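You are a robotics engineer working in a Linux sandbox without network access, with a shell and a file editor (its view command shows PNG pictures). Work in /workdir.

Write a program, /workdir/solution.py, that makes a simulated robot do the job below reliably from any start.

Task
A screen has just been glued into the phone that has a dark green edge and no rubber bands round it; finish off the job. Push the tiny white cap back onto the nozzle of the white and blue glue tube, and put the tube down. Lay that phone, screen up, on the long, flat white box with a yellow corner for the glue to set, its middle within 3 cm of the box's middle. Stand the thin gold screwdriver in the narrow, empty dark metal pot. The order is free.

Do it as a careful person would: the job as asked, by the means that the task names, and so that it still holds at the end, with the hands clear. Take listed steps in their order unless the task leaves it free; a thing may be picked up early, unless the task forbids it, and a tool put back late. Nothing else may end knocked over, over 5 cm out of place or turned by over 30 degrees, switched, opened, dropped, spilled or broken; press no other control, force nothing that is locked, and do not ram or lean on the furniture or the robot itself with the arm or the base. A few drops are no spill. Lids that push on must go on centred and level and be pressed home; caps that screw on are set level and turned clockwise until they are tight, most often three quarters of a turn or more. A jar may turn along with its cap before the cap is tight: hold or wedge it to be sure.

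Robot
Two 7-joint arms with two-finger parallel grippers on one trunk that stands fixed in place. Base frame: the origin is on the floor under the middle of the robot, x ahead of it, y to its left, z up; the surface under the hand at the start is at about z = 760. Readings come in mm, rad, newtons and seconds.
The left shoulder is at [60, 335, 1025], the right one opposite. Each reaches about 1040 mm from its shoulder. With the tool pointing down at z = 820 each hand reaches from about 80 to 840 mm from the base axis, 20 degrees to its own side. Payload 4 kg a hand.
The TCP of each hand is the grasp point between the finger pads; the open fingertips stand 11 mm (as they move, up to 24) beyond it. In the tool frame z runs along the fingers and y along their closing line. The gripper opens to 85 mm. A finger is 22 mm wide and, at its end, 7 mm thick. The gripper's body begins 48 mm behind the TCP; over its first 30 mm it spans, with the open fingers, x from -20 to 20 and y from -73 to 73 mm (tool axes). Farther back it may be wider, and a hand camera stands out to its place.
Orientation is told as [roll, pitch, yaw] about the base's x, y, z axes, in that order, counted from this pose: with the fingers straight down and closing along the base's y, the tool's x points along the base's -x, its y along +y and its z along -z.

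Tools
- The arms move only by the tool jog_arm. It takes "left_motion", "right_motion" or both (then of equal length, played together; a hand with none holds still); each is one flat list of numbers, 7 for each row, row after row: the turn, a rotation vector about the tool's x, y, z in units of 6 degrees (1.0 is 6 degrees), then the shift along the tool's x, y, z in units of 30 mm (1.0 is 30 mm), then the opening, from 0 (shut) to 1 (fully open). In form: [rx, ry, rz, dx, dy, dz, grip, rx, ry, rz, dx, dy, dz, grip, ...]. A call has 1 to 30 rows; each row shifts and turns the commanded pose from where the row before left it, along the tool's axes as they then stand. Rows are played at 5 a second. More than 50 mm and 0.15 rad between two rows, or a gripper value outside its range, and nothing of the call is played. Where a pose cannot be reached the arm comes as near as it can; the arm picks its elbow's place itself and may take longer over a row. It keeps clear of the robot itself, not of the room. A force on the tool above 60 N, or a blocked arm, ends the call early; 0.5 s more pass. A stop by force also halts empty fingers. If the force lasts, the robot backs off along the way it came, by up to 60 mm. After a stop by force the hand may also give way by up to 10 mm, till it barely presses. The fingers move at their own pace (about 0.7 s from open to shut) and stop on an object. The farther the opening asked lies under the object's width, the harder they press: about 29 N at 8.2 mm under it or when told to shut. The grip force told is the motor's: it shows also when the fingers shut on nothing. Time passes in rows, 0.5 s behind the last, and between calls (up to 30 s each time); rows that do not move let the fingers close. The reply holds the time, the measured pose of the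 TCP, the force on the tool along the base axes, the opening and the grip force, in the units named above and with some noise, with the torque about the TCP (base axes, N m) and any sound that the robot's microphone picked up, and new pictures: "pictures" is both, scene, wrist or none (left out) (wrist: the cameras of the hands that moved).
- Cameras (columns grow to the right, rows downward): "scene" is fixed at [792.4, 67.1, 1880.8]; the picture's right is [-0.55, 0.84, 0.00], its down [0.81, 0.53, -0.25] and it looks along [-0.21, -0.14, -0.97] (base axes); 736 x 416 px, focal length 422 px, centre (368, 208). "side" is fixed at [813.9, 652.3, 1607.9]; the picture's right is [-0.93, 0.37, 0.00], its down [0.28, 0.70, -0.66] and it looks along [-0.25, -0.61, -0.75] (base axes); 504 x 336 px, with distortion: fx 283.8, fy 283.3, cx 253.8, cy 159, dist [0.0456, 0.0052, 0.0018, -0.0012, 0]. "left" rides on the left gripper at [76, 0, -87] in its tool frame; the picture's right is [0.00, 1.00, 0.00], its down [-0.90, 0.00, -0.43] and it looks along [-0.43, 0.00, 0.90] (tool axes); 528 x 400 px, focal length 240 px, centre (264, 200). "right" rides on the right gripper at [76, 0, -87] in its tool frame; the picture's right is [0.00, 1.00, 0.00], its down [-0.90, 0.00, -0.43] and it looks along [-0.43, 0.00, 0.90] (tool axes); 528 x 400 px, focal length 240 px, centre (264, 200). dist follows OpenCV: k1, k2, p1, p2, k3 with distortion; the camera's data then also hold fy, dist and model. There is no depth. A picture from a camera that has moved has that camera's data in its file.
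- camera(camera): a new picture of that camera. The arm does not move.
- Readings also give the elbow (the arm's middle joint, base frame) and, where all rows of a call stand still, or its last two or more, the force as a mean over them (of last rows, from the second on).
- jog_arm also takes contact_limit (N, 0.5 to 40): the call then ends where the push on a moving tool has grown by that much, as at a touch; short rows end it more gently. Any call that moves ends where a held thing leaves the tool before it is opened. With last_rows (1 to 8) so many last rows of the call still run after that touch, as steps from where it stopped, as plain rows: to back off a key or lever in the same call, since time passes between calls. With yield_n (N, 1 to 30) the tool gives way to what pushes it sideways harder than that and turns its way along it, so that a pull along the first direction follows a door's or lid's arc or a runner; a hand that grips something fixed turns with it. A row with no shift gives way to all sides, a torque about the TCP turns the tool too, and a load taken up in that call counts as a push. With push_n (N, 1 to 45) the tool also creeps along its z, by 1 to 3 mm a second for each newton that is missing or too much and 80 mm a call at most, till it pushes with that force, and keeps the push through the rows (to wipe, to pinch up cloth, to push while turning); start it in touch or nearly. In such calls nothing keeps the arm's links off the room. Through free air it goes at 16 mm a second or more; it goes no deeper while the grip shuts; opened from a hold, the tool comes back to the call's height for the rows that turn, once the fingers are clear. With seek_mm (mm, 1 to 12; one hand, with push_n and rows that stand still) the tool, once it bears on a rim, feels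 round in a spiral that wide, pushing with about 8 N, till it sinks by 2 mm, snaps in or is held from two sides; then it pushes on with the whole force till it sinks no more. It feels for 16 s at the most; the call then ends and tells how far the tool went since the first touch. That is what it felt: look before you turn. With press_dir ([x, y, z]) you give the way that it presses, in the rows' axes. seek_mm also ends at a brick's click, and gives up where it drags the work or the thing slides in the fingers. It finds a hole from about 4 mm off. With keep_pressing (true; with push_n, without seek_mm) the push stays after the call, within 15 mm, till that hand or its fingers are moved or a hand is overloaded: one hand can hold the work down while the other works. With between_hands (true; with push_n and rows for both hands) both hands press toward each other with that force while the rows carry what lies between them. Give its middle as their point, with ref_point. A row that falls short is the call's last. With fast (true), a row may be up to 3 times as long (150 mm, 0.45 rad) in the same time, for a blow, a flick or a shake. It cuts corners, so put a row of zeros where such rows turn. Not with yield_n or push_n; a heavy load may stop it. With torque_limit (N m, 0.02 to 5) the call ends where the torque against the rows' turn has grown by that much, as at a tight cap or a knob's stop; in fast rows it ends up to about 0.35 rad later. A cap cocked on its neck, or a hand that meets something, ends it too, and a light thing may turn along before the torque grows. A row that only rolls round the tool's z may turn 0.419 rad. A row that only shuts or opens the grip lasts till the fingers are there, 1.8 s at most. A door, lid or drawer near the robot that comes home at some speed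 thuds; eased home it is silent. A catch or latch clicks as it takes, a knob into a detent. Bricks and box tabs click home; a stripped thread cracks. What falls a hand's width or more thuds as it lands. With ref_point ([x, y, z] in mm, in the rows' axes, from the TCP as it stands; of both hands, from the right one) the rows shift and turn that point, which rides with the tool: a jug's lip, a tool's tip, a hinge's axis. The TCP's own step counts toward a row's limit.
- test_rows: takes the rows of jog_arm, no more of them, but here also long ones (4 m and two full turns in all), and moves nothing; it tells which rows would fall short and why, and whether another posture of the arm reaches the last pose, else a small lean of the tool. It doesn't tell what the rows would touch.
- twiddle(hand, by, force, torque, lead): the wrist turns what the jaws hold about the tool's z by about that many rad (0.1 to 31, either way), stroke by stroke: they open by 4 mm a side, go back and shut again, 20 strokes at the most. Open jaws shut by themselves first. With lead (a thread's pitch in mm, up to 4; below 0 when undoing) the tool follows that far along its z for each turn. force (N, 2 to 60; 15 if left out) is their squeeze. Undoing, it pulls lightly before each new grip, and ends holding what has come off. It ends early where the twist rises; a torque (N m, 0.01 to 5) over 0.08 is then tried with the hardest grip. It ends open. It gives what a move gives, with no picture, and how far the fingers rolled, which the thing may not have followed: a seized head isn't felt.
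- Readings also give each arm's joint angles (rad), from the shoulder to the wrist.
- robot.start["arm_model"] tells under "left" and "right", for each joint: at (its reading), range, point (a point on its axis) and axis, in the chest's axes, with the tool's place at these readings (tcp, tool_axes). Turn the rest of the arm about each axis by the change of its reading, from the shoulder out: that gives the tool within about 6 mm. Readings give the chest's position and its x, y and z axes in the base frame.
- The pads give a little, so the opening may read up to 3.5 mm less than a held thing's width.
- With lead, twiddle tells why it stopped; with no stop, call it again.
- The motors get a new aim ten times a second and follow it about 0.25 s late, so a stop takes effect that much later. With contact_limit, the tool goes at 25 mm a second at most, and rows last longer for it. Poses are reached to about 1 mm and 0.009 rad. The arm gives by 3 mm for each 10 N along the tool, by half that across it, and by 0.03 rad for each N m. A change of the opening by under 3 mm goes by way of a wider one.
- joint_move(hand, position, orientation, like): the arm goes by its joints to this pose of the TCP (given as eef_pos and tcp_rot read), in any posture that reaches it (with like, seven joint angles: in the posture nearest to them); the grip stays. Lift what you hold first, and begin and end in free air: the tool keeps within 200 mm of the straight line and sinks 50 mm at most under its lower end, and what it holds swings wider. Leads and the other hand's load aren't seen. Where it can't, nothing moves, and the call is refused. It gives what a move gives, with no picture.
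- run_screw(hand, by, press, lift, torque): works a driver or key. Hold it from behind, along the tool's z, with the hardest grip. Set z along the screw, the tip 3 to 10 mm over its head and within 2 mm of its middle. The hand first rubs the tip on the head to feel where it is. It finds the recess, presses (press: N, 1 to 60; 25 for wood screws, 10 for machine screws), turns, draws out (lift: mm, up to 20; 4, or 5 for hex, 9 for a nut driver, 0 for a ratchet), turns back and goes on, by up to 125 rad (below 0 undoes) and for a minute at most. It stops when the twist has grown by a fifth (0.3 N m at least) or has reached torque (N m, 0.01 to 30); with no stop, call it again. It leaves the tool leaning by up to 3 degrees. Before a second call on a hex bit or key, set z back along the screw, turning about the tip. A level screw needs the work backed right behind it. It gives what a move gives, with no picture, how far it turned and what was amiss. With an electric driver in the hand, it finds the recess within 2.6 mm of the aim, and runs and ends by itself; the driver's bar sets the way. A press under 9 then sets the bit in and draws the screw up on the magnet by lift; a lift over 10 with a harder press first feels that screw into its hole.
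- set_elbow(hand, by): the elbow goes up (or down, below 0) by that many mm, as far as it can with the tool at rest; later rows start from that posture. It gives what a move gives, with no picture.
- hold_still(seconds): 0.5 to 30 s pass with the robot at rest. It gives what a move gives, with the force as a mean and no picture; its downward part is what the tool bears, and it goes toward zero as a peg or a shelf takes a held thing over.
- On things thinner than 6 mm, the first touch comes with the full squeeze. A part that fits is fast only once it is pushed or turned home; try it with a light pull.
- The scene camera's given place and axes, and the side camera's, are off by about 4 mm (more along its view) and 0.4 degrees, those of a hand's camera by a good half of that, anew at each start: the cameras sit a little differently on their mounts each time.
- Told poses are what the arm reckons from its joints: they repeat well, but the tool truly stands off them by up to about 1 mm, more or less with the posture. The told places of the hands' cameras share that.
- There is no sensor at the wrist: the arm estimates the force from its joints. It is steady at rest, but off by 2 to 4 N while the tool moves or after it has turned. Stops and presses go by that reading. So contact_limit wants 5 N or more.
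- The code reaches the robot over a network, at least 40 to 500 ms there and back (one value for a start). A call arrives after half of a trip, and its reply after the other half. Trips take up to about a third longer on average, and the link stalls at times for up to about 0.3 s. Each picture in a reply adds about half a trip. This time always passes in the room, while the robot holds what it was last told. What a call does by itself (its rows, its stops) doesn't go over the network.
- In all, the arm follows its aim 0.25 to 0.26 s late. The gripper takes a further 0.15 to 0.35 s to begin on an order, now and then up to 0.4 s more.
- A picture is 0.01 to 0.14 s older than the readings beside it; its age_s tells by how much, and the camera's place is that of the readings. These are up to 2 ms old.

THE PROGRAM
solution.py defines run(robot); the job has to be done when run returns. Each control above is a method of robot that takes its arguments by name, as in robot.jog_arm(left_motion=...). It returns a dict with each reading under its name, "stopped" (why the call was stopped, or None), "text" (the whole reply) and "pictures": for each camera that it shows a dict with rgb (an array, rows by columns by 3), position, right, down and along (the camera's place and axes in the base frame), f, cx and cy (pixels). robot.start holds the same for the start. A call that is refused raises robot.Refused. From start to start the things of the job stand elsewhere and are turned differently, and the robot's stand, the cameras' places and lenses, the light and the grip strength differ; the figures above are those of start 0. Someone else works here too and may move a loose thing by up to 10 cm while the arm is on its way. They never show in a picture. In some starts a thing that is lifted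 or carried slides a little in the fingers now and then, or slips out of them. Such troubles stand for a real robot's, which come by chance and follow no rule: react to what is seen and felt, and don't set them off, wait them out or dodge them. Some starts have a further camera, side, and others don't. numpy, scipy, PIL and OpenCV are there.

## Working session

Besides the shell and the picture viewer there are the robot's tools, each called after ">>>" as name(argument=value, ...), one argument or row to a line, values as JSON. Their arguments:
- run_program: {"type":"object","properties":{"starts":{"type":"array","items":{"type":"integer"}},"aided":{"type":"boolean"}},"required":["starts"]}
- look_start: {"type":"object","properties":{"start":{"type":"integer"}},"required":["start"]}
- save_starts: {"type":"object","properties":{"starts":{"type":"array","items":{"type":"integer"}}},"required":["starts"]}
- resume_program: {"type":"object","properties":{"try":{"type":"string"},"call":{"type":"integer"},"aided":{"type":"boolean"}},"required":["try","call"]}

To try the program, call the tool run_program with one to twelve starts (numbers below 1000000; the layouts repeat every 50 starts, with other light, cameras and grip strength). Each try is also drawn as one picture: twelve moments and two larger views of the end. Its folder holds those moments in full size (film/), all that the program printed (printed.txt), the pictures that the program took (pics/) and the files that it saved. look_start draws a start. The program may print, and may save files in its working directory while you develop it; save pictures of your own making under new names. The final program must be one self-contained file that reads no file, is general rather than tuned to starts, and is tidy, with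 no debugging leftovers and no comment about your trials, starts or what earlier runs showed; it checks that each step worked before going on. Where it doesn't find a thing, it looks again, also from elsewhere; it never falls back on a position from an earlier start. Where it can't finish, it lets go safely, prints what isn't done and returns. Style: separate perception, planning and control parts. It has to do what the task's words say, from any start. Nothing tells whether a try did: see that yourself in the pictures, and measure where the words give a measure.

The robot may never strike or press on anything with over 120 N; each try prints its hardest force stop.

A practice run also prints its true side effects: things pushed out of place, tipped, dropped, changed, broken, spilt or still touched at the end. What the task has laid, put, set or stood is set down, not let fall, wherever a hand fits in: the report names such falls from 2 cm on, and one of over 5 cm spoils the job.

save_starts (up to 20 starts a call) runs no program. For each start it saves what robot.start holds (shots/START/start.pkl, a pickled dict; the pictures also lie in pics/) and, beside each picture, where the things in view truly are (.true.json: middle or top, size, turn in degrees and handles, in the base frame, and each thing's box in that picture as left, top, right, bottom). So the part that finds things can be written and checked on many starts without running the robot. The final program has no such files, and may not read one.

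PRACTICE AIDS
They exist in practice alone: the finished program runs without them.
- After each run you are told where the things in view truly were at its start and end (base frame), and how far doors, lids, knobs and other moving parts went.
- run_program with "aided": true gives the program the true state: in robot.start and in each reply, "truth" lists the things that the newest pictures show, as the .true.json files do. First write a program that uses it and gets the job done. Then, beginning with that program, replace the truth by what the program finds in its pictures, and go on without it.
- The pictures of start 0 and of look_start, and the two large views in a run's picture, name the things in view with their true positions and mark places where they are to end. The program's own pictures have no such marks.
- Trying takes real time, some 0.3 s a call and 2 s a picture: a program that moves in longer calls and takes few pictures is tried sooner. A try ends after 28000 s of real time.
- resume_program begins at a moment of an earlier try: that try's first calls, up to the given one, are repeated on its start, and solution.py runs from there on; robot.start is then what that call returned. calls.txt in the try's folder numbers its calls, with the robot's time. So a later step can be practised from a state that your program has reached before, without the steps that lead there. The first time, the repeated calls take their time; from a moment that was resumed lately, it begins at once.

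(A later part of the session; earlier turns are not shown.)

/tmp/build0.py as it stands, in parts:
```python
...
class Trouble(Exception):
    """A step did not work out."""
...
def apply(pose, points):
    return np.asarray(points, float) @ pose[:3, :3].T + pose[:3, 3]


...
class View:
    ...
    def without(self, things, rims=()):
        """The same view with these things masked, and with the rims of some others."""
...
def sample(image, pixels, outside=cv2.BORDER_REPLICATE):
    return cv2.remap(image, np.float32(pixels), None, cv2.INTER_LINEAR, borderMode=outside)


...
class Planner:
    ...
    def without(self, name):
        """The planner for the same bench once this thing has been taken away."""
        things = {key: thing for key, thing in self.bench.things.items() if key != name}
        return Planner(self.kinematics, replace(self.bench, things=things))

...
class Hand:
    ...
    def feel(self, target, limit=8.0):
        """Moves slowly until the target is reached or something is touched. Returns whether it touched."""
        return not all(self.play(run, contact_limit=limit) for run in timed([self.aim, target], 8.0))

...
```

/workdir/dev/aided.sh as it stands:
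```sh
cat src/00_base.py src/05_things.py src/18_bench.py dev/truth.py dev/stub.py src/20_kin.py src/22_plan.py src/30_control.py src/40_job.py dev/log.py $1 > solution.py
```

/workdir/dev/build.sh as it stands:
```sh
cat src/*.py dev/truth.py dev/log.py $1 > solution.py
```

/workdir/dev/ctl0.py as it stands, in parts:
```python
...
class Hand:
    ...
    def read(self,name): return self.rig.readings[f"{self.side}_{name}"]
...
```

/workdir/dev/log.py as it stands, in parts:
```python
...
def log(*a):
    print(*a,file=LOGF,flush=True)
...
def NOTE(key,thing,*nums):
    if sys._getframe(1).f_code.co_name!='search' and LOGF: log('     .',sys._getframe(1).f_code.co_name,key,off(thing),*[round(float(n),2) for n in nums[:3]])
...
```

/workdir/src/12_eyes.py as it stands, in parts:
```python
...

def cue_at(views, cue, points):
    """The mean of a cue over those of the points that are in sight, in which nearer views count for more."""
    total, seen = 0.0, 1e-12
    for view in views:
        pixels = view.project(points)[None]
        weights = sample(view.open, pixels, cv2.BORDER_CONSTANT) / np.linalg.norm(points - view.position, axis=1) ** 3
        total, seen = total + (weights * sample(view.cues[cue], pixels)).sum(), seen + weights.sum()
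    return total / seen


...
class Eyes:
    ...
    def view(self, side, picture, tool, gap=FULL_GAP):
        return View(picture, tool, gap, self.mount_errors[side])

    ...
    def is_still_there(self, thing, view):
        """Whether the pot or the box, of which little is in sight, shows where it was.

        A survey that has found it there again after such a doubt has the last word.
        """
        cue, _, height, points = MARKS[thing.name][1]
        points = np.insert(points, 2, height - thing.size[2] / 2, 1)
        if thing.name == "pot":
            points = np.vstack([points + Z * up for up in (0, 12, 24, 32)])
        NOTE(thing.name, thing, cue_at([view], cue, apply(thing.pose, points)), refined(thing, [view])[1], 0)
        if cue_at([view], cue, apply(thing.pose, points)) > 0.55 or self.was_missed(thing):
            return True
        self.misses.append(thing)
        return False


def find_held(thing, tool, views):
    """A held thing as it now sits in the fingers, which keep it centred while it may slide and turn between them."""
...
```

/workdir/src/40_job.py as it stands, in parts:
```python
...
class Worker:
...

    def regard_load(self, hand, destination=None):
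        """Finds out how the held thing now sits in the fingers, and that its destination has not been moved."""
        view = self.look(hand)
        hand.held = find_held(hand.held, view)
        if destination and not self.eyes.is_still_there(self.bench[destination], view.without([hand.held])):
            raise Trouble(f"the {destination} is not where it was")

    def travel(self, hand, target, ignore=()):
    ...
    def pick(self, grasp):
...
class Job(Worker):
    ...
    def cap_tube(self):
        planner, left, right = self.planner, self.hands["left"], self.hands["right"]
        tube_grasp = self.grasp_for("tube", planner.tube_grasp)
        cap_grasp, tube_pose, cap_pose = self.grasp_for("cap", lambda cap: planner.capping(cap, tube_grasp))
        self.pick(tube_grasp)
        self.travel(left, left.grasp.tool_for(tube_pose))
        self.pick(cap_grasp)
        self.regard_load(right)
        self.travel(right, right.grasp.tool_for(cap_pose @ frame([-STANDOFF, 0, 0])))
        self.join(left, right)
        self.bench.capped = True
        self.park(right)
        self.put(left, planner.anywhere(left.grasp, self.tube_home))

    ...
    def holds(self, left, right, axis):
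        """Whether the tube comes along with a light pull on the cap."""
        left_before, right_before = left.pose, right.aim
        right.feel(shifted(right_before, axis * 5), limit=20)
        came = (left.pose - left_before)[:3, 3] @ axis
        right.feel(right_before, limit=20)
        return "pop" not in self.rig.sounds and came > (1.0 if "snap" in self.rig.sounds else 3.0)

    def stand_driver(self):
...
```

View /tmp/a.png

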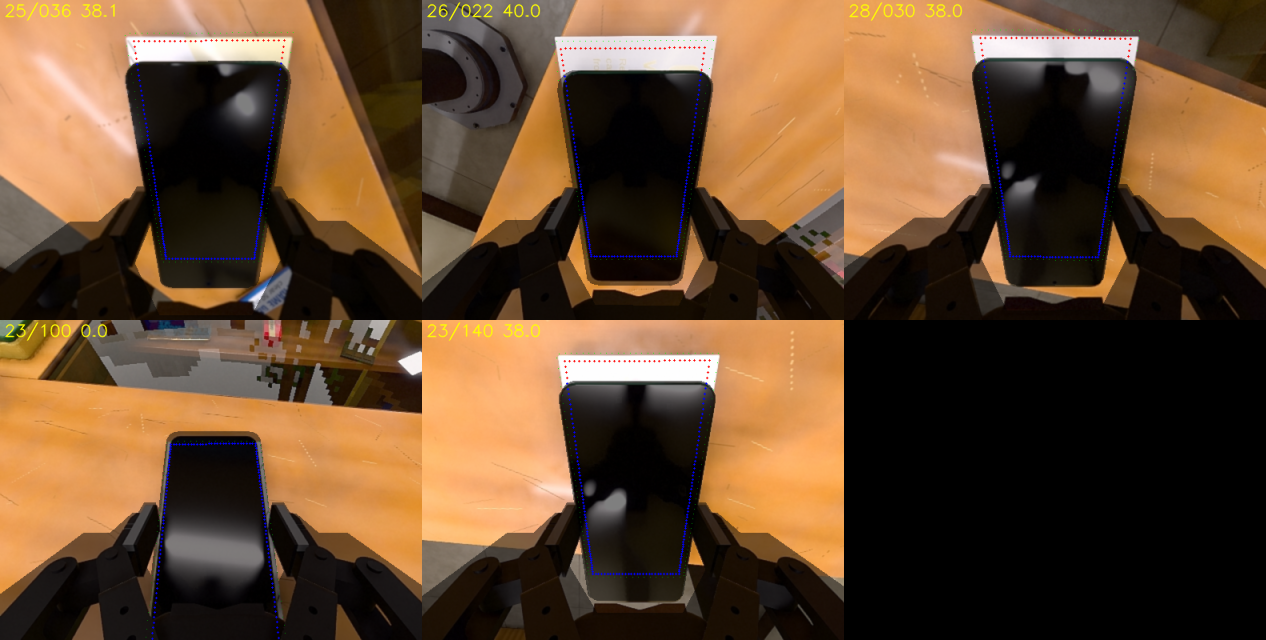

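```bash
cd /workdir; cat > dev/sub.py <<'E'
def sub(f,a,b):
    f='/workdir/'+f; s=open(f).read(); assert s.count(a)==1,(f,a,s.count(a)); open(f,'w').write(s.replace(a,b))
E
python3 - <<'E'
exec(open('dev/sub.py').read())
sub('src/12_eyes.py','''def cue_at(views, cue, points):
    """The mean of a cue over those of the points that are in sight, in which nearer views count for more."""
    total, seen = 0.0, 1e-12
''','''def cue_at(views, cue, points, if_hidden=0.0):
    """The mean of a cue over those of the points that are in sight, in which nearer views count for more."""
    total, seen = if_hidden * 1e-7, 1e-7
''')
sub('src/12_eyes.py','if cue_at([view], cue, apply(thing.pose, points)) > 0.55 or','if cue_at([view], cue, apply(thing.pose, points), if_hidden=1.0) > 0.55 or')
sub('src/12_eyes.py','NOTE(thing.name, thing, cue_at([view], cue, apply(thing.pose, points)),','NOTE(thing.name, thing, cue_at([view], cue, apply(thing.pose, points), 1.0),')
sub('src/40_job.py','''        hand.held = find_held(hand.held, view)
        if destination and not self.eyes.is_still_there(self.bench[destination], view.without([hand.held])):
            raise Trouble(f"the {destination} is not where it was")
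''','''        hand.held = find_held(hand.held, hand.pose, [view, *other_views])
        rest = view.without([hand.held])
        if destination and not self.eyes.is_still_there(self.bench[destination], rest):
            raise Trouble(f"the {destination} is not where it was")
        return rest
''')
sub('src/40_job.py','''    def regard_load(self, hand, destination=None):
        """Finds out how the held thing now sits in the fingers, and that its destination has not been moved."""
''','''    def regard_load(self, hand, destination=None, other_views=()):
        """Finds out how the held thing now sits in the fingers, and that its destination has not been moved.

        Returns the view of what lies beyond it.
        """
''')
sub('src/40_job.py','''                self.regard_load(right)
                self.regard_load(left)
''','''                self.regard_load(left, other_views=[self.regard_load(right)])
''')
sub('src/40_job.py','''        right.feel(right_before, limit=20)
        return "pop" not in self.rig.sounds and came > (1.0 if "snap" in self.rig.sounds else 3.0)
''','''        if "pop" in self.rig.sounds or came < (1.0 if "snap" in self.rig.sounds else 3.0):
            return False
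        right.feel(right_before, limit=20)
        return True
''')
sub('src/40_job.py','''        self.pick(cap_grasp)
        self.regard_load(right)
''','''        self.pick(cap_grasp)
''')
E
grep -n "1e-7\|1e-12" src/12_eyes.py; python3 -c "print(1/400**3, 1/150**3)"
```

```text
122:    total, seen = if_hidden * 1e-7, 1e-7
1.5625e-08 2.962962962962963e-07
```

```bash
cd /workdir; python3 - <<'E'
exec(open('dev/sub.py').read())
sub('src/12_eyes.py','''def cue_at(views, cue, points, if_hidden=0.0):
    """The mean of a cue over those of the points that are in sight, in which nearer views count for more."""
    total, seen = if_hidden * 1e-7, 1e-7
''','''def cue_at(views, cue, points, benefit=0.0):
    """The mean of a cue over those of the points that are in sight, in which nearer views count for more.

    As a benefit of the doubt, so many further points may be taken to show it.
    """
    total, seen = benefit, benefit + 1e-6
''')
sub('src/12_eyes.py','''        weights = sample(view.open, pixels, cv2.BORDER_CONSTANT) / np.linalg.norm(points - view.position, axis=1) ** 3
''','''        nearness = (150 / np.linalg.norm(points - view.position, axis=1)) ** 3
        weights = sample(view.open, pixels, cv2.BORDER_CONSTANT) * nearness
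''')
sub('src/12_eyes.py','if_hidden=1.0) > 0.55','benefit=4) > 0.55')
sub('src/12_eyes.py','apply(thing.pose, points), 1.0),','apply(thing.pose, points), 4),')
E
sh dev/build.sh; python3 -c "import solution"
```

```text
(no output)
```

>>> run_program(
  starts=[2,16,21,23,27,29,30,31,32,33],
  aided=true,
)

```text
start 2: the program ran to its end; ended at 448 s after 196 calls; force stops 0; side effects: none; picture: runs/025_start2/film.png
truly, at the start (base frame, mm): glue tube middle [749.0, -111.0, 768.0], turned -90.0 degrees; green phone middle [840.0, 163.0, 764.0], turned -90.0 degrees; screen box middle [807.0, 435.0, 769.0], turned -162.0 degrees; pentalobe screwdriver middle [700.0, 19.0, 764.0], turned -93.0 degrees; steel pot middle [810.0, -349.0, 795.0], turned 70.0 degrees
truly, at the end (base frame, mm): glue tube middle [734.0, -93.0, 768.0], turned -91.0 degrees; green phone middle [811.0, 434.0, 782.0], turned 18.0 degrees; screen box middle [807.0, 435.0, 769.0], turned -162.0 degrees; pentalobe screwdriver middle [809.0, -343.0, 814.0], turned 82.0 degrees; steel pot middle [810.0, -349.0, 795.0], turned 70.0 degrees; watch display middle [720.0, -330.0, 764.0], turned -90.0 degrees; board brush middle [750.0, -550.0, 766.0], turned 0.0 degrees
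truly, parts that move: solder sucker plunger slides from 0 (shut) to 24 (open) mm: -0 at the start, -0 to -0 on the way, -0 at the end; booster volt dial turns from 0 (shut) to 270 (open) degrees: 0 at the start, 0 to 0 on the way, 0 at the end; pull-out tray slides from 0 (shut) to 800 (open) mm: 0 at the start, 0 to 0 on the way, 0 at the end
Trying again: the tube is not in the fingers.
The job is done.

start 16: the program ran to its end; ended at 246 s after 115 calls; force stops 0; side effects: none; picture: runs/025_start16/film.png
truly, at the start (base frame, mm): glue tube middle [750.0, -61.0, 768.0], turned -90.0 degrees; green phone middle [684.0, 201.0, 764.0], turned -90.0 degrees; screen box middle [805.0, 342.0, 769.0], turned -94.0 degrees; pentalobe screwdriver middle [757.0, -148.0, 764.0], turned -87.0 degrees; steel pot middle [867.0, -290.0, 795.0], turned 19.0 degrees; watch display middle [720.0, -280.0, 764.0], turned -90.0 degrees; glue cap middle [730.0, -150.0, 769.0], turned -90.0 degrees
truly, at the end (base frame, mm): glue tube middle [733.0, -43.0, 768.0], turned -91.0 degrees; green phone middle [806.0, 341.0, 782.0], turned -118.0 degrees; screen box middle [805.0, 342.0, 769.0], turned -94.0 degrees; pentalobe screwdriver middle [869.0, -291.0, 814.0], turned -100.0 degrees; steel pot middle [867.0, -290.0, 795.0], turned 19.0 degrees; watch display middle [720.0, -280.0, 764.0], turned -90.0 degrees; board brush middle [750.0, -500.0, 766.0], turned 0.0 degrees
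truly, parts that move: solder sucker plunger slides from 0 (shut) to 24 (open) mm: -0 at the start, -0 to -0 on the way, -0 at the end
The job is done.

start 21: the program ran to its end; ended at 535 s after 227 calls; force stops 0; side effects: none; picture: runs/025_start21/film.png
truly, at the start (base frame, mm): glue tube middle [749.0, -161.0, 768.0], turned -90.0 degrees; green phone middle [869.0, -51.0, 764.0], turned -90.0 degrees; screen box middle [741.0, 334.0, 769.0], turned -62.0 degrees; pentalobe screwdriver middle [697.0, -70.0, 764.0], turned -57.0 degrees; steel pot middle [811.0, -226.0, 795.0], turned 106.0 degrees
truly, at the end (base frame, mm): glue tube middle [752.0, -161.0, 768.0], turned -89.0 degrees; green phone middle [742.0, 337.0, 782.0], turned -62.0 degrees; screen box middle [741.0, 334.0, 769.0], turned -62.0 degrees; pentalobe screwdriver middle [807.0, -222.0, 814.0], turned 127.0 degrees; steel pot middle [811.0, -226.0, 795.0], turned 106.0 degrees; watch display middle [720.0, -380.0, 764.0], turned -90.0 degrees; board brush middle [750.0, -600.0, 766.0], turned 0.0 degrees; booster volt dial middle [665.0, 739.0, 778.0], turned to 0.0 degrees (shut 0.0, open 270.0)
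truly, parts that move: booster volt dial turns from 0 (shut) to 270 (open) degrees: 0 at the start, 0 to 0 on the way, 0 at the end; solder sucker plunger slides from 0 (shut) to 24 (open) mm: -0 at the start, -0 to -0 on the way, -0 at the end; parts box lid turns from 0 (shut) to 110 (open) degrees: -0 at the start, -0 to -0 on the way, -0 at the end
Trying again: the cap would not snap onto the nozzle.
The job is done.

start 23: the program ran to its end; ended at 400 s after 158 calls; force stops 0; side effects: none; picture: runs/025_start23/film.png
truly, at the start (base frame, mm): glue tube middle [749.0, -111.0, 768.0], turned -90.0 degrees; green phone middle [848.0, 32.0, 764.0], turned -90.0 degrees; screen box middle [710.0, 456.0, 769.0], turned -173.0 degrees; pentalobe screwdriver middle [865.0, -119.0, 764.0], turned 7.0 degrees; steel pot middle [701.0, -402.0, 795.0], turned 105.0 degrees
truly, at the end (base frame, mm): glue tube middle [749.0, -108.0, 768.0], turned -94.0 degrees; green phone middle [711.0, 458.0, 782.0], turned 7.0 degrees; screen box middle [710.0, 456.0, 769.0], turned -173.0 degrees; pentalobe screwdriver middle [700.0, -400.0, 814.0], turned -162.0 degrees; steel pot middle [701.0, -402.0, 795.0], turned 106.0 degrees; watch display middle [720.0, -330.0, 764.0], turned -90.0 degrees; board brush middle [750.0, -550.0, 766.0], turned 0.0 degrees
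truly, parts that move: solder sucker plunger slides from 0 (shut) to 24 (open) mm: -0 at the start, -0 to -0 on the way, -0 at the end; booster volt dial turns from 0 (shut) to 270 (open) degrees: 0 at the start, 0 to 0 on the way, 0 at the end
Trying again: the phone is not in the fingers.
The job is done.

start 27: the program ran to its end; ended at 312 s after 147 calls; force stops 0; side effects: none; picture: runs/025_start27/film.png
truly, at the start (base frame, mm): glue tube middle [750.0, -111.0, 768.0], turned -90.0 degrees; green phone middle [877.0, 79.0, 764.0], turned -90.0 degrees; screen box middle [812.0, 423.0, 769.0], turned -71.0 degrees; pentalobe screwdriver middle [742.0, 25.0, 764.0], turned -90.0 degrees; steel pot middle [662.0, -390.0, 795.0], turned 77.0 degrees
truly, at the end (base frame, mm): glue tube middle [748.0, -111.0, 768.0], turned -91.0 degrees; green phone middle [812.0, 426.0, 782.0], turned -58.0 degrees; screen box middle [812.0, 423.0, 769.0], turned -71.0 degrees; pentalobe screwdriver middle [663.0, -388.0, 814.0], turned -39.0 degrees; steel pot middle [662.0, -390.0, 795.0], turned 77.0 degrees; watch display middle [720.0, -330.0, 764.0], turned -90.0 degrees; board brush middle [750.0, -549.0, 766.0], turned 0.0 degrees
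truly, parts that move: booster volt dial turns from 0 (shut) to 270 (open) degrees: 0 at the start, 0 to 0 on the way, 0 at the end; solder sucker plunger slides from 0 (shut) to 24 (open) mm: -0 at the start, -0 to -0 on the way, -0 at the end
Trying again: the phone is not in the fingers.
The job is done.

start 29: the program ran to its end; ended at 522 s after 235 calls; force stops 0; side effects: glue tube on the floor; glue tube/cap on the floor; glue tube was pushed out of place; picture: runs/025_start29/film.png
truly, at the start (base frame, mm): glue tube middle [650.0, -61.0, 768.0], turned -90.0 degrees; green phone middle [759.0, 130.0, 764.0], turned -90.0 degrees; screen box middle [779.0, 382.0, 769.0], turned -23.0 degrees; pentalobe screwdriver middle [619.0, 226.0, 764.0], turned 84.0 degrees; steel pot middle [707.0, -418.0, 795.0], turned -11.0 degrees
truly, at the end (base frame, mm): glue tube middle [1259.0, 237.0, 8.0], turned 59.0 degrees; green phone middle [780.0, 380.0, 782.0], turned -23.0 degrees; screen box middle [779.0, 382.0, 769.0], turned -23.0 degrees; pentalobe screwdriver middle [708.0, -413.0, 813.0], turned 83.0 degrees; steel pot middle [707.0, -418.0, 795.0], turned -11.0 degrees; board brush middle [650.0, -499.0, 766.0], turned 0.0 degrees; watch display middle [620.0, -280.0, 764.0], turned -90.0 degrees; connector board middle [703.0, -609.0, 766.0], turned -6.0 degrees; camera parts box middle [700.0, -625.0, 772.0], turned -10.0 degrees; camera module middle [697.0, -641.0, 767.0], turned -14.0 degrees
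truly, parts that move: solder sucker plunger slides from 0 (shut) to 24 (open) mm: -0 at the start, -0 to -0 on the way, -0 at the end; pull-out tray slides from 0 (shut) to 800 (open) mm: 0 at the start, 0 to 0 on the way, 0 at the end
Trying again: the right arm was held up.
Trying again: the right arm was held up.
The job is done.

start 30: the program ran to its end; ended at 416 s after 199 calls; force stops 0; side effects: none; picture: runs/025_start30/film.png
truly, at the start (base frame, mm): glue tube middle [750.0, -61.0, 768.0], turned -90.0 degrees; green phone middle [799.0, 72.0, 764.0], turned -90.0 degrees; screen box middle [873.0, 367.0, 769.0], turned 117.0 degrees; pentalobe screwdriver middle [672.0, 168.0, 764.0], turned 112.0 degrees; steel pot middle [771.0, -273.0, 795.0], turned -107.0 degrees
truly, at the end (base frame, mm): glue tube middle [733.0, -62.0, 768.0], turned -88.0 degrees; green phone middle [870.0, 369.0, 782.0], turned -45.0 degrees; screen box middle [873.0, 367.0, 769.0], turned 117.0 degrees; pentalobe screwdriver middle [772.0, -277.0, 813.0], turned -76.0 degrees; steel pot middle [771.0, -273.0, 795.0], turned -107.0 degrees; watch display middle [720.0, -280.0, 764.0], turned -90.0 degrees; board brush middle [750.0, -499.0, 766.0], turned 0.0 degrees
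truly, parts that move: solder sucker plunger slides from 0 (shut) to 24 (open) mm: -0 at the start, -0 to -0 on the way, -0 at the end
Trying again: the tube is not in the fingers.
The job is done.

start 31: the program ran to its end; ended at 889 s after 409 calls; force stops 0; side effects: none; picture: runs/025_start31/film.png
truly, at the start (base frame, mm): glue tube middle [700.0, -111.0, 768.0], turned -90.0 degrees; green phone middle [829.0, 99.0, 764.0], turned -90.0 degrees; screen box middle [712.0, 315.0, 769.0], turned -160.0 degrees; pentalobe screwdriver middle [600.0, -202.0, 764.0], turned 36.0 degrees; steel pot middle [670.0, -272.0, 795.0], turned 92.0 degrees; glue cap middle [680.0, -200.0, 769.0], turned -90.0 degrees; watch display middle [670.0, -330.0, 764.0], turned -90.0 degrees
truly, at the end (base frame, mm): glue tube middle [703.0, -111.0, 768.0], turned -92.0 degrees; green phone middle [867.0, 48.0, 764.0], turned -89.0 degrees; screen box middle [712.0, 315.0, 769.0], turned -160.0 degrees; pentalobe screwdriver middle [673.0, -277.0, 813.0], turned -57.0 degrees; steel pot middle [670.0, -272.0, 795.0], turned 92.0 degrees; watch display middle [670.0, -330.0, 764.0], turned -90.0 degrees; board brush middle [700.0, -549.0, 766.0], turned 0.0 degrees; glue cap middle [643.0, -109.0, 774.0], turned -169.0 degrees
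truly, parts that move: solder sucker plunger slides from 0 (shut) to 24 (open) mm: -0 at the start, -0 to -0 on the way, -0 at the end; pull-out tray slides from 0 (shut) to 800 (open) mm: 0 at the start, 0 to 0 on the way, 0 at the end; booster volt dial turns from 0 (shut) to 270 (open) degrees: 0 at the start, 0 to 0 on the way, 0 at the end
Trying again: the phone was not found.
Trying again: the phone was not found.
Trying again: the phone was not found.
Trying again: the phone was not found.
Trying again: the phone was not found.
Trying again: the phone was not found.
Not done: the phone is not on the box.

start 32: the program ran to its end; ended at 262 s after 116 calls; force stops 0; side effects: none; picture: runs/025_start32/film.png
truly, at the start (base frame, mm): glue tube middle [700.0, -61.0, 768.0], turned -90.0 degrees; green phone middle [671.0, 134.0, 764.0], turned -90.0 degrees; screen box middle [771.0, 496.0, 769.0], turned -109.0 degrees; pentalobe screwdriver middle [806.0, 83.0, 764.0], turned 143.0 degrees; steel pot middle [731.0, -190.0, 795.0], turned -153.0 degrees; glue cap middle [680.0, -150.0, 769.0], turned -90.0 degrees; watch display middle [670.0, -280.0, 764.0], turned -90.0 degrees
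truly, at the end (base frame, mm): glue tube middle [701.0, -61.0, 768.0], turned -92.0 degrees; green phone middle [771.0, 496.0, 782.0], turned 70.0 degrees; screen box middle [771.0, 496.0, 769.0], turned -109.0 degrees; pentalobe screwdriver middle [733.0, -191.0, 814.0], turned 118.0 degrees; steel pot middle [731.0, -190.0, 795.0], turned -153.0 degrees; board brush middle [700.0, -500.0, 766.0], turned 0.0 degrees; watch display middle [670.0, -280.0, 764.0], turned -90.0 degrees; connector board middle [753.0, -610.0, 766.0], turned -6.0 degrees; camera parts box middle [750.0, -625.0, 772.0], turned -10.0 degrees; camera module middle [747.0, -641.0, 767.0], turned -14.0 degrees
truly, parts that move: solder sucker plunger slides from 0 (shut) to 24 (open) mm: -0 at the start, -0 to -0 on the way, -0 at the end
Trying again: the phone is not where it was.
The job is done.

start 33: the program ran to its end; ended at 316 s after 134 calls; force stops 0; side effects: none; picture: runs/025_start33/film.png
truly, at the start (base frame, mm): glue tube middle [700.0, -61.0, 768.0], turned -90.0 degrees; green phone middle [794.0, 128.0, 764.0], turned -90.0 degrees; screen box middle [642.0, 366.0, 769.0], turned 44.0 degrees; pentalobe screwdriver middle [807.0, 6.0, 764.0], turned 1.0 degrees; steel pot middle [591.0, -232.0, 795.0], turned 140.0 degrees; glue cap middle [680.0, -150.0, 769.0], turned -90.0 degrees
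truly, at the end (base frame, mm): glue tube middle [700.0, -61.0, 768.0], turned -92.0 degrees; green phone middle [642.0, 366.0, 782.0], turned 44.0 degrees; screen box middle [642.0, 366.0, 769.0], turned 44.0 degrees; pentalobe screwdriver middle [596.0, -231.0, 813.0], turned -18.0 degrees; steel pot middle [591.0, -232.0, 795.0], turned 140.0 degrees; board brush middle [700.0, -500.0, 766.0], turned 0.0 degrees; watch display middle [670.0, -280.0, 764.0], turned -90.0 degrees; connector board middle [753.0, -610.0, 766.0], turned -6.0 degrees; camera parts box middle [750.0, -625.0, 772.0], turned -10.0 degrees; camera module middle [747.0, -641.0, 767.0], turned -14.0 degrees
truly, parts that move: solder sucker plunger slides from 0 (shut) to 24 (open) mm: -0 at the start, -0 to -0 on the way, -0 at the end
The job is done.
```

```bash
cd /workdir; cat > dev/lg.sh <<'E'
# lg.sh run from to : compact log
sed -n "/$2/,/$3/p" runs/$1/log.txt | grep -v "pic " | sed -e 's/q \[[^]]*\]//; s/F \[[^]]*\]//; s/ jog_//; s/  */ /g; s/\[ /[/g; s/stopped in row.*the force on the tool changed.*/TOUCH/' | cut -c1-${4:-150}
E
for r in runs/025*; do echo == $r; grep -E "MISS.*(snap|changed)|^RECOVER" $r/log.txt | sed -e 's/.*MISS/MISS/; s/stopped in row.*//' | tr '\n' ';' | cut -c1-600; echo; done; grep -v "pic " runs/025_start29/log.txt | sed -n '/^CAP_TUBE/,/^SURVEY/p' | sed -e 's/  */ /g; s/\[ /[/g' | cut -c1-330 | head -70
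```

```text
== runs/025_start16
MISS [-2.9 -7.7 -1.1] ang 18 heard: snap ;

== runs/025_start2
MISS [-0.5 -6.8 -1.1] ang 9 heard: snap ;MISS [ 2.9 -3.9 -0.7] ang 9 ;RECOVER the tube is not in the fingers;MISS [-2.7 -7.2 -0.4] ang 16 heard: snap ;

== runs/025_start21
MISS [ 33.3 -20.7 -13.7] ang 6 heard: snap ;MISS [ 36.1 -20.2 -15.7] ang 7 ;MISS [ 28.7 -18.6 -10.9] ang 6 ;MISS [ 29.4 -16.4 -10.7] ang 8 ;MISS [ 32.5 -21.  -13.3] ang 5 ;MISS [ 31.6 -15.9 -13.5] ang 11 ;RECOVER the cap would not snap onto the nozzle;MISS [-1.6 -1.6 -0.9] ang 2 heard: snap ;

== runs/025_start23
MISS [ 1.2 -0.8  0.3] ang 4 heard: snap ;RECOVER the phone is not in the fingers;

== runs/025_start27
MISS [-0.4 -8.5 -1.5] ang 11 heard: snap ;RECOVER the phone is not in the fingers;

== runs/025_start29
MISS [3.3 4.8 1. ] ang 4 ;MISS [ 4.7  3.2 -0.4] ang 2 ;MISS [-1.6  4.8 -1.1] ang 4 ;MISS [-0.3  3.5  0.4] ang 4 heard: snap;RECOVER the right arm was held up;RECOVER the right arm was held up;

== runs/025_start30
MISS [ 0.4 -4.6  0.2] ang 4 heard: snap ;MISS [ 5.8 -0.8 -0.4] ang 7 ;MISS [-0.1  1.9  0.8] ang 3 ;RECOVER the tube is not in the fingers;MISS [ 0.3 -7.8 -0.6] ang 7 heard: snap ;

== runs/025_start31
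MISS [-0.7 -3.7  2.4] ang 44 heard: snap ;RECOVER the phone was not found;RECOVER the phone was not found;RECOVER the phone was not found;RECOVER the phone was not found;RECOVER the phone was not found;RECOVER the phone was not found;

== runs/025_start32
MISS [ -4.2 -11.3  -1.1] ang 13 heard: snap ;RECOVER the phone is not where it was;

== runs/025_start33
MISS [-1.2 -1.6  0.2] ang 12 heard: snap ;

CAP_TUBE 
PICK tube left lean 5
 52 l jog_ [653.4 -61.2 842.7] gap 56.4 F [-1.2, -3.0, -2.3] q [0.5 1.2 -0.4 0.6 0.4 1.3 -0.7] 
 . find_again tube [651. -60. 768.] err [0.7 0.6 0. ] yaw -179/-180 tilt 6/84 0.93 0.49 0.0
 54 l jog_ [654.1 -60.1 808.7] gap 56.4 F [-1.2, -1.4, -2.6] q [0.5 1.2 -0.4 0.7 0.4 1.3 -0.8] 
 . find_again tube [651. -60. 768.] err [0.9 0.8 0. ] yaw -179/-180 tilt 6/84 0.93 0.48 2.83
 57 l jog_ [653.9 -60.2 782.9] gap 56.4 F [0.6, -0.4, -0.5] q [0.5 1.2 -0.4 0.7 0.4 1.2 -0.8] 
 58 l jog_ [654. -60.2 784.7] gap 37.6 F [2.3, 0.1, 2.7] q [0.5 1.2 -0.4 0.7 0.4 1.2 -0.8] 
 60 l jog_ [653.7 -60.7 818.3] gap 37.6 F [-0.4, -0.1, 0.1] q [0.5 1.2 -0.4 0.7 0.4 1.3 -0.8] [tube [-2. 0. 0.] y-91.0 t84]
 64 l jog_ [654.4 20.1 812.8] gap 37.6 F [0.3, 0.8, -0.3] q [0.4 1.1 -0.2 0.9 0.1 1.2 -2.1] [tube [-0. -1. -0.] y-3.0 t75]
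PICK cap right lean 0
 68 r jog_ [629.8 -148.3 844.9] gap 24.4 F [-3.2, -7.4, -1.5] q [0.1 0.9 -0.4 1.2 0.3 1.1 -0.5] [tube [-0. -1. -0.] y-3.0 t75]
 . find_again cap [630. -149. 769.] err [-0.4 0.8 0. ] yaw -0/-0 tilt 90/0 0.98 0.26 0.0
 70 r jog_ [630.7 -150. 809.5] gap 24.4 F [-3.5, -4.0, -0.4] q [0.1 1. -0.4 1.2 0.4 1.1 -0.6] [tube [-0. -1. -0.] y-3.0 t75]
 70 r jog_ [629.9 -149.2 810.7] gap 24.4 F [-3.3, -4.6, 0.7] q [0.1 0.9 -0.4 1.2 0.4 1.1 -0.6] [tube [-1. -1. -0.] y-3.0 t75]
 . find_again cap [630. -150. 769.] err [0.4 0.4 0. ] yaw -0/-0 tilt 90/0 0.98 0.25 0.0
 73 r jog_ [630. -149.7 785.1] gap 24.4 F [0.0, -0.5, -0.7] q [0.1 1. -0.4 1.2 0.4 1. -0.6] [tube [-1. -1. -0.] y-3.0 t76]
 74 r jog_ [630. -149.7 785.1] gap 10.8 F [-0.1, -0.3, -0.9] q [0.1 1. -0.4 1.2 0.4 1. -0.6] [tube [-0. -1. -0.] y-3.0 t76]
 76 r jog_ [630.5 -150.1 820.6] gap 10.8 F [1.0, -0.7, -2.2] q [0.1 0.9 -0.4 1.2 0.4 1.1 -0.5] [tube [-0. -1. -0.] y-3.0 t76] [cap [-1. -0. 1.] y-90.0 t1]
 81 r jog_ [652.8 -107.6 828.6] gap 10.8 F [0.9, 0.6, -0.8] q [-0.6 1.9 -1.7 1.2 0.6 1. 1.2] [tube [-1. -1. -0.] y-3.0 t76] [cap [-1. 0. 0.] y-5.0 t75] MISS [1.9 5.6 49.2] ang 2
 . find_held cap [653. -91. 825.] err [-0.5 0.6 0.8] yaw 86/85 tilt 21/75 0.42
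 . find_held tube [655. 15. 798.] err [2.1 0.8 0.7] yaw -91/-93 tilt 15/76 0.33
 83 r jog_ [653.8 -76.9 822.2] gap 10.8 F [1.3, 0.3, -2.1] q [-0.6 1.9 -1.7 1.2 0.6 1. 1.2] [tube [-1. -1. 1.] y-3.0 t76] [cap [-0. 0. -0.] y-5.0 t75] MISS [3.3 4.6 17.7] ang 2
 86 r jog_ [658.3 -43.9 812. ] gap 10.8 F [-1.1, -1.5, 0.5] q [-0.5 1.9 -1.6 1.2 0.6 0.9 1.2] [tube [-0. -2. 1.] y-2.0 t77] [cap [0. 0. -0.] y-5.0 t75] MISS [3.3 4.8 1. ] ang 4 stopped in row 10 (right hand): the force on the tool changed by as much as was asked; the commanded pose now lies on the row's line, as far along as 
HOLDS 
 88 r jog_ [657.8 -47.5 813.1] gap 10.8 F [0.7, -1.6, -0.6] q [-0.5 1.9 -1.6 1.2 0.6 0.9 1.2] [tube [-0. -2. 1.] y-2.0 t76] [cap [-0. -0. -1.] y-5.0 t75] MISS [2.5 4.1 4.2] ang 3
HOLDS False []
 90 r jog_ [653. -83.6 824.2] gap 10.8 F [-0.1, 0.5, -0.1] q [-0.6 1.9 -1.6 1.2 0.6 1. 1.2] [tube [-0. -2. 1.] y-2.0 t76] [cap [-0. -0. -1.] y-4.0 t75] MISS [3.4 -0.1 41.9] ang 2
 91 l jog_ [653.7 19.2 812.7] gap 37.2 F [-0.7, 0.7, -0.6] q [0.4 1.1 -0.2 0.9 0.1 1.2 -2.1] [tube [-1. -2. 1.] y-2.0 t75] [cap [-0. -0. -1.] y-4.0 t75] MISS [2.3 3.7 24.1] ang 2
 . find_held cap [653. -67. 820.] err [-0.2 0.9 0.2] yaw 85/86 tilt 21/75 0.36
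 . find_held tube [655. 14. 798.] err [2.6 0.7 0.7] yaw -89/-92 tilt 16/75 0.31
 93 r jog_ [655.4 -76.2 827. ] gap 10.8 F [-0.4, 0.2, 0.4] q [-0.5 1.8 -1.6 1.2 0.6 1. 1.2] [tube [-1. -2. 1.] y-2.0 t75] [cap [-1. -0. -1.] y-3.0 t74] MISS [6.2 4.3 17.8] ang 1
 96 r jog_ [659.2 -41.8 816.2] gap 10.8 F [0.8, -2.3, -0.6] q [-0.5 1.9 -1.6 1.2 0.6 0.9 1.2] [tube [-0. -1. 1.] y-1.0 t73] [cap [-0. -0. -0.] y-3.0 t73] MISS [4.7 3.2 -0.4] ang 2 stopped in row 10 (right hand): the force on the tool changed by as much as was asked; the commanded pose now lies on the row's line, as far along as 
HOLDS 
 97 r jog_ [660.2 -46.2 817.4] gap 10.8 F [0.1, 1.1, -0.3] q [-0.5 1.9 -1.6 1.2 0.6 0.9 1.2] [tube [0. -1. 1.] y-1.0 t73] [cap [-0. -0. -1.] y-3.0 t73] MISS [4.7 5.3 4.7] ang 2
HOLDS False []
 100 r jog_ [655.9 -83.9 829.3] gap 10.8 F [-1.6, 0.9, 0.9] q [-0.6 1.8 -1.6 1.2 0.6 1. 1.2] [tube [0. -1. 0.] y-1.0 t73] [cap [-0. 0. -1.] y-3.0 t73] MISS [4.2 2. 44.6] ang 2
 101 l jog_ [654. 19.9 813.4] gap 37.2 F [2.1, 1.2, -0.5] q [0.4 1.1 -0.2 0.9 0.1 1.2 -2.1] [tube [-0. -1. 1.] y-2.0 t72] [cap [-0. 0. -0.] y-3.0 t73] MISS [2.9 5.5 26.5] ang 1
 . find_held cap [655. -68. 825.] err [-0.9 0.3 0.2] yaw 86/87 tilt 22/73 0.39
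 . find_held tube [655. 15. 798.] err [2.3 1.2 1.2] yaw -88/-92 tilt 19/72 0.31
 103 r jog_ [655.6 -75.5 824.8] gap 10.8 F [-0.2, 1.5, 0.1] q [-0.5 1.8 -1.6 1.2 0.6 1. 1.1] [tube [-1. -1. 1.] y-2.0 t72] [cap [0. -0. -0.] y-3.0 t70] MISS [-0.1 4.9 17.4] ang 2
 106 r jog_ [659.1 -43.4 812.4] gap 10.8 F [1.2, -3.2, 0.8] q [-0.5 1.8 -1.6 1.1 0.6 0.9 1.1] [tube [-1. -1. 0.] y-1.0 t73] [cap [-0. 0. -0.] y-3.0 t70] MISS [-1.6 4.8 -1.1] ang 4 stopped in row 9 (right hand): the force on the tool changed by as much as was asked; the commanded pose now lies on the row's line, as far along as t
HOLDS 
 107 r jog_ [657.8 -46.1 815.1] gap 10.8 F [-1.1, 3.0, 1.5] q [-0.5 1.8 -1.6 1.1 0.6 0.9 1.1] [tube [-0. -1. 0.] y-1.0 t73] [cap [-0. 1. -1.] y-3.0 t70] MISS [-0.3 3.5 0.4] ang 4 heard: snap
 108 hold_still
 109 r jog_ [658.5 -43.5 813.1] gap 10.8 F [-3.2, -1.4, 1.5] q [-0.5 1.8 -1.6 1.1 0.6 0.9 1.1] [tube [-1. -1. 1.] y-1.0 t74] [cap [-0. -0. -0.] y-3.0 t71] MISS [1. 3.1 -0.5] ang 4
HOLDS True ['snap']
 111 r jog_ [658.5 -43.5 813.1] gap 24.4 F [-1.3, 1.1, 0.1] q [-0.5 1.8 -1.6 1.1 0.6 0.9 1.1] [tube [-0. -1. 0.] y-1.0 t74]
 114 r jog_ [653.8 -107.7 829.5] gap 24.4 F [0.0, -0.5, -1.3] q [-0.6 1.9 -1.7 1.2 0.6 1. 1.2] [tube [-0. -1. 0.] y-1.0 t74]
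 116 r jog_ [621.8 -149.3 902.2] gap 24.4 F [-0.4, 0.1, -0.4] q [-0.8 1.6 -1.6 1.6 0.6 0.7 0.8] [tube [-1. -2. 0.] y-1.0 t74] the right upper arm leant on something, up to 33 N stops so far: 1 stopped in row 8 (right hand): the arm was blocked (upper arm on something outside); the commanded pose is now the measured one
RECOVER the right arm was held up
 116 r jog_ [612.9 -142.4 898.6] gap 24.4 F [0.0, -0.3, 0.6] q [-0.8 1.6 -1.5 1.6 0.6 0.7 0.8] [tube [-1. -1. 1.] y-1.0 t74] the right upper arm leant on something, up to 55 N hardest press of base, trunk or arm so far: 51 N stops so far: 2 stopped in row 3 (right hand): the arm was blocked (upper arm on something outside); the 
 118 l jog_ [656.5 33.9 827.8] gap 37.2 F [0.2, 2.0, -0.3] q [0.4 1.1 -0.2 0.8 0.1 1.2 -2.1] [tube [-1. -1. 1.] y-1.0 t74] the right upper arm leant on something, up to 18 N hardest press of base, trunk or arm so far: 51 N stops so far: 2
 119 r jog_ [613.1 -142.6 919. ] gap 24.4 F [-1.0, 0.5, -1.1] q [-0.8 1.5 -1.6 1.6 0.6 0.7 0.8] [tube [-1. -1. 1.] y-1.0 t74] the right upper arm leant on something, up to 18 N hardest press of base, trunk or arm so far: 51 N stops so far: 2
 120 r jog_ [604.8 -135.2 917.1] gap 24.4 F [0.1, -1.8, 0.7] q [-0.8 1.5 -1.5 1.6 0.6 0.7 0.8] [tube [-1. -1. 0.] y-1.0 t74] the right upper arm leant on something, up to 51 N hardest press of base, trunk or arm so far: 51 N stops so far: 3 stopped in row 3 (right hand): the arm was blocked (upper arm on something outside); the 
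 121 l jog_ [656.8 34.1 848.1] gap 37.2 F [0.2, 0.8, 0.1] q [0.4 1. -0.2 0.8 0.1 1.3 -2.1] [tube [-1. -1. 1.] y-1.0 t74] the right upper arm leant on something, up to 23 N hardest press of base, trunk or arm so far: 51 N stops so far: 3
 122 r jog_ [605. -135.6 936.6] gap 24.4 F [-0.1, -0.3, 0.0] q [-0.8 1.5 -1.6 1.6 0.6 0.7 0.7] [tube [-1. -1. 1.] y-1.0 t74] the right upper arm leant on something, up to 27 N hardest press of base, trunk or arm so far: 51 N stops so far: 3
 123 r jog_ [599.2 -133.4 934.6] gap 24.4 F [-1.0, 0.6, -1.1] q [-0.8 1.5 -1.5 1.6 0.6 0.7 0.7] [tube [-1. -1. 0.] y-1.0 t74] the right upper arm leant on something, up to 41 N hardest press of base, trunk or arm so far: 51 N stops so far: 4 stopped in row 3 (right hand): the arm was blocked (upper arm on something outside); the
 124 l jog_ [656.7 33.9 868. ] gap 37.2 F [0.8, -0.4, -0.8] q [0.4 1. -0.2 0.8 0.1 1.3 -2.1] [tube [-1. -1. 1.] y-1.0 t74] the right upper arm leant on something, up to 12 N hardest press of base, trunk or arm so far: 51 N stops so far: 4
 126 r jog_ [599.7 -133.5 954.9] gap 24.4 F [-0.5, -0.3, -1.3] q [-0.8 1.4 -1.6 1.6 0.6 0.7 0.7] [tube [-0. -1. 1.] y-1.0 t74] the right upper arm leant on something, up to 6 N hardest press of base, trunk or arm so far: 51 N stops so far: 4
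 127 r jog_ [590.8 -130.4 954.8] gap 24.4 F [0.1, 0.9, -0.2] q [-0.8 1.4 -1.6 1.7 0.6 0.7 0.7] [tube [-1. -1. 1.] y-1.0 t74] the right upper arm leant on something, up to 44 N hardest press of base, trunk or arm so far: 51 N stops so far: 5 stopped in row 3 (right hand): the arm was blocked (upper arm on something outside); the 
 128 l jog_ [656.4 33.9 887.7] gap 37.2 F [0.1, 0.3, 1.0] q [0.4 1. -0.2 0.8 0.1 1.4 -2.1] [tube [-0. -1. 1.] y-1.0 t74] the right upper arm leant on something, up to 16 N hardest press of base, trunk or arm so far: 51 N stops so far: 5
 129 r jog_ [591.2 -131.7 974.6] gap 24.4 F [0.6, -0.6, -1.0] q [-0.8 1.4 -1.6 1.7 0.6 0.7 0.7] [tube [-0. -1. 1.] y-1.0 t74] the right upper arm leant on something, up to 21 N hardest press of base, trunk or arm so far: 51 N stops so far: 5
SURVEY 
```

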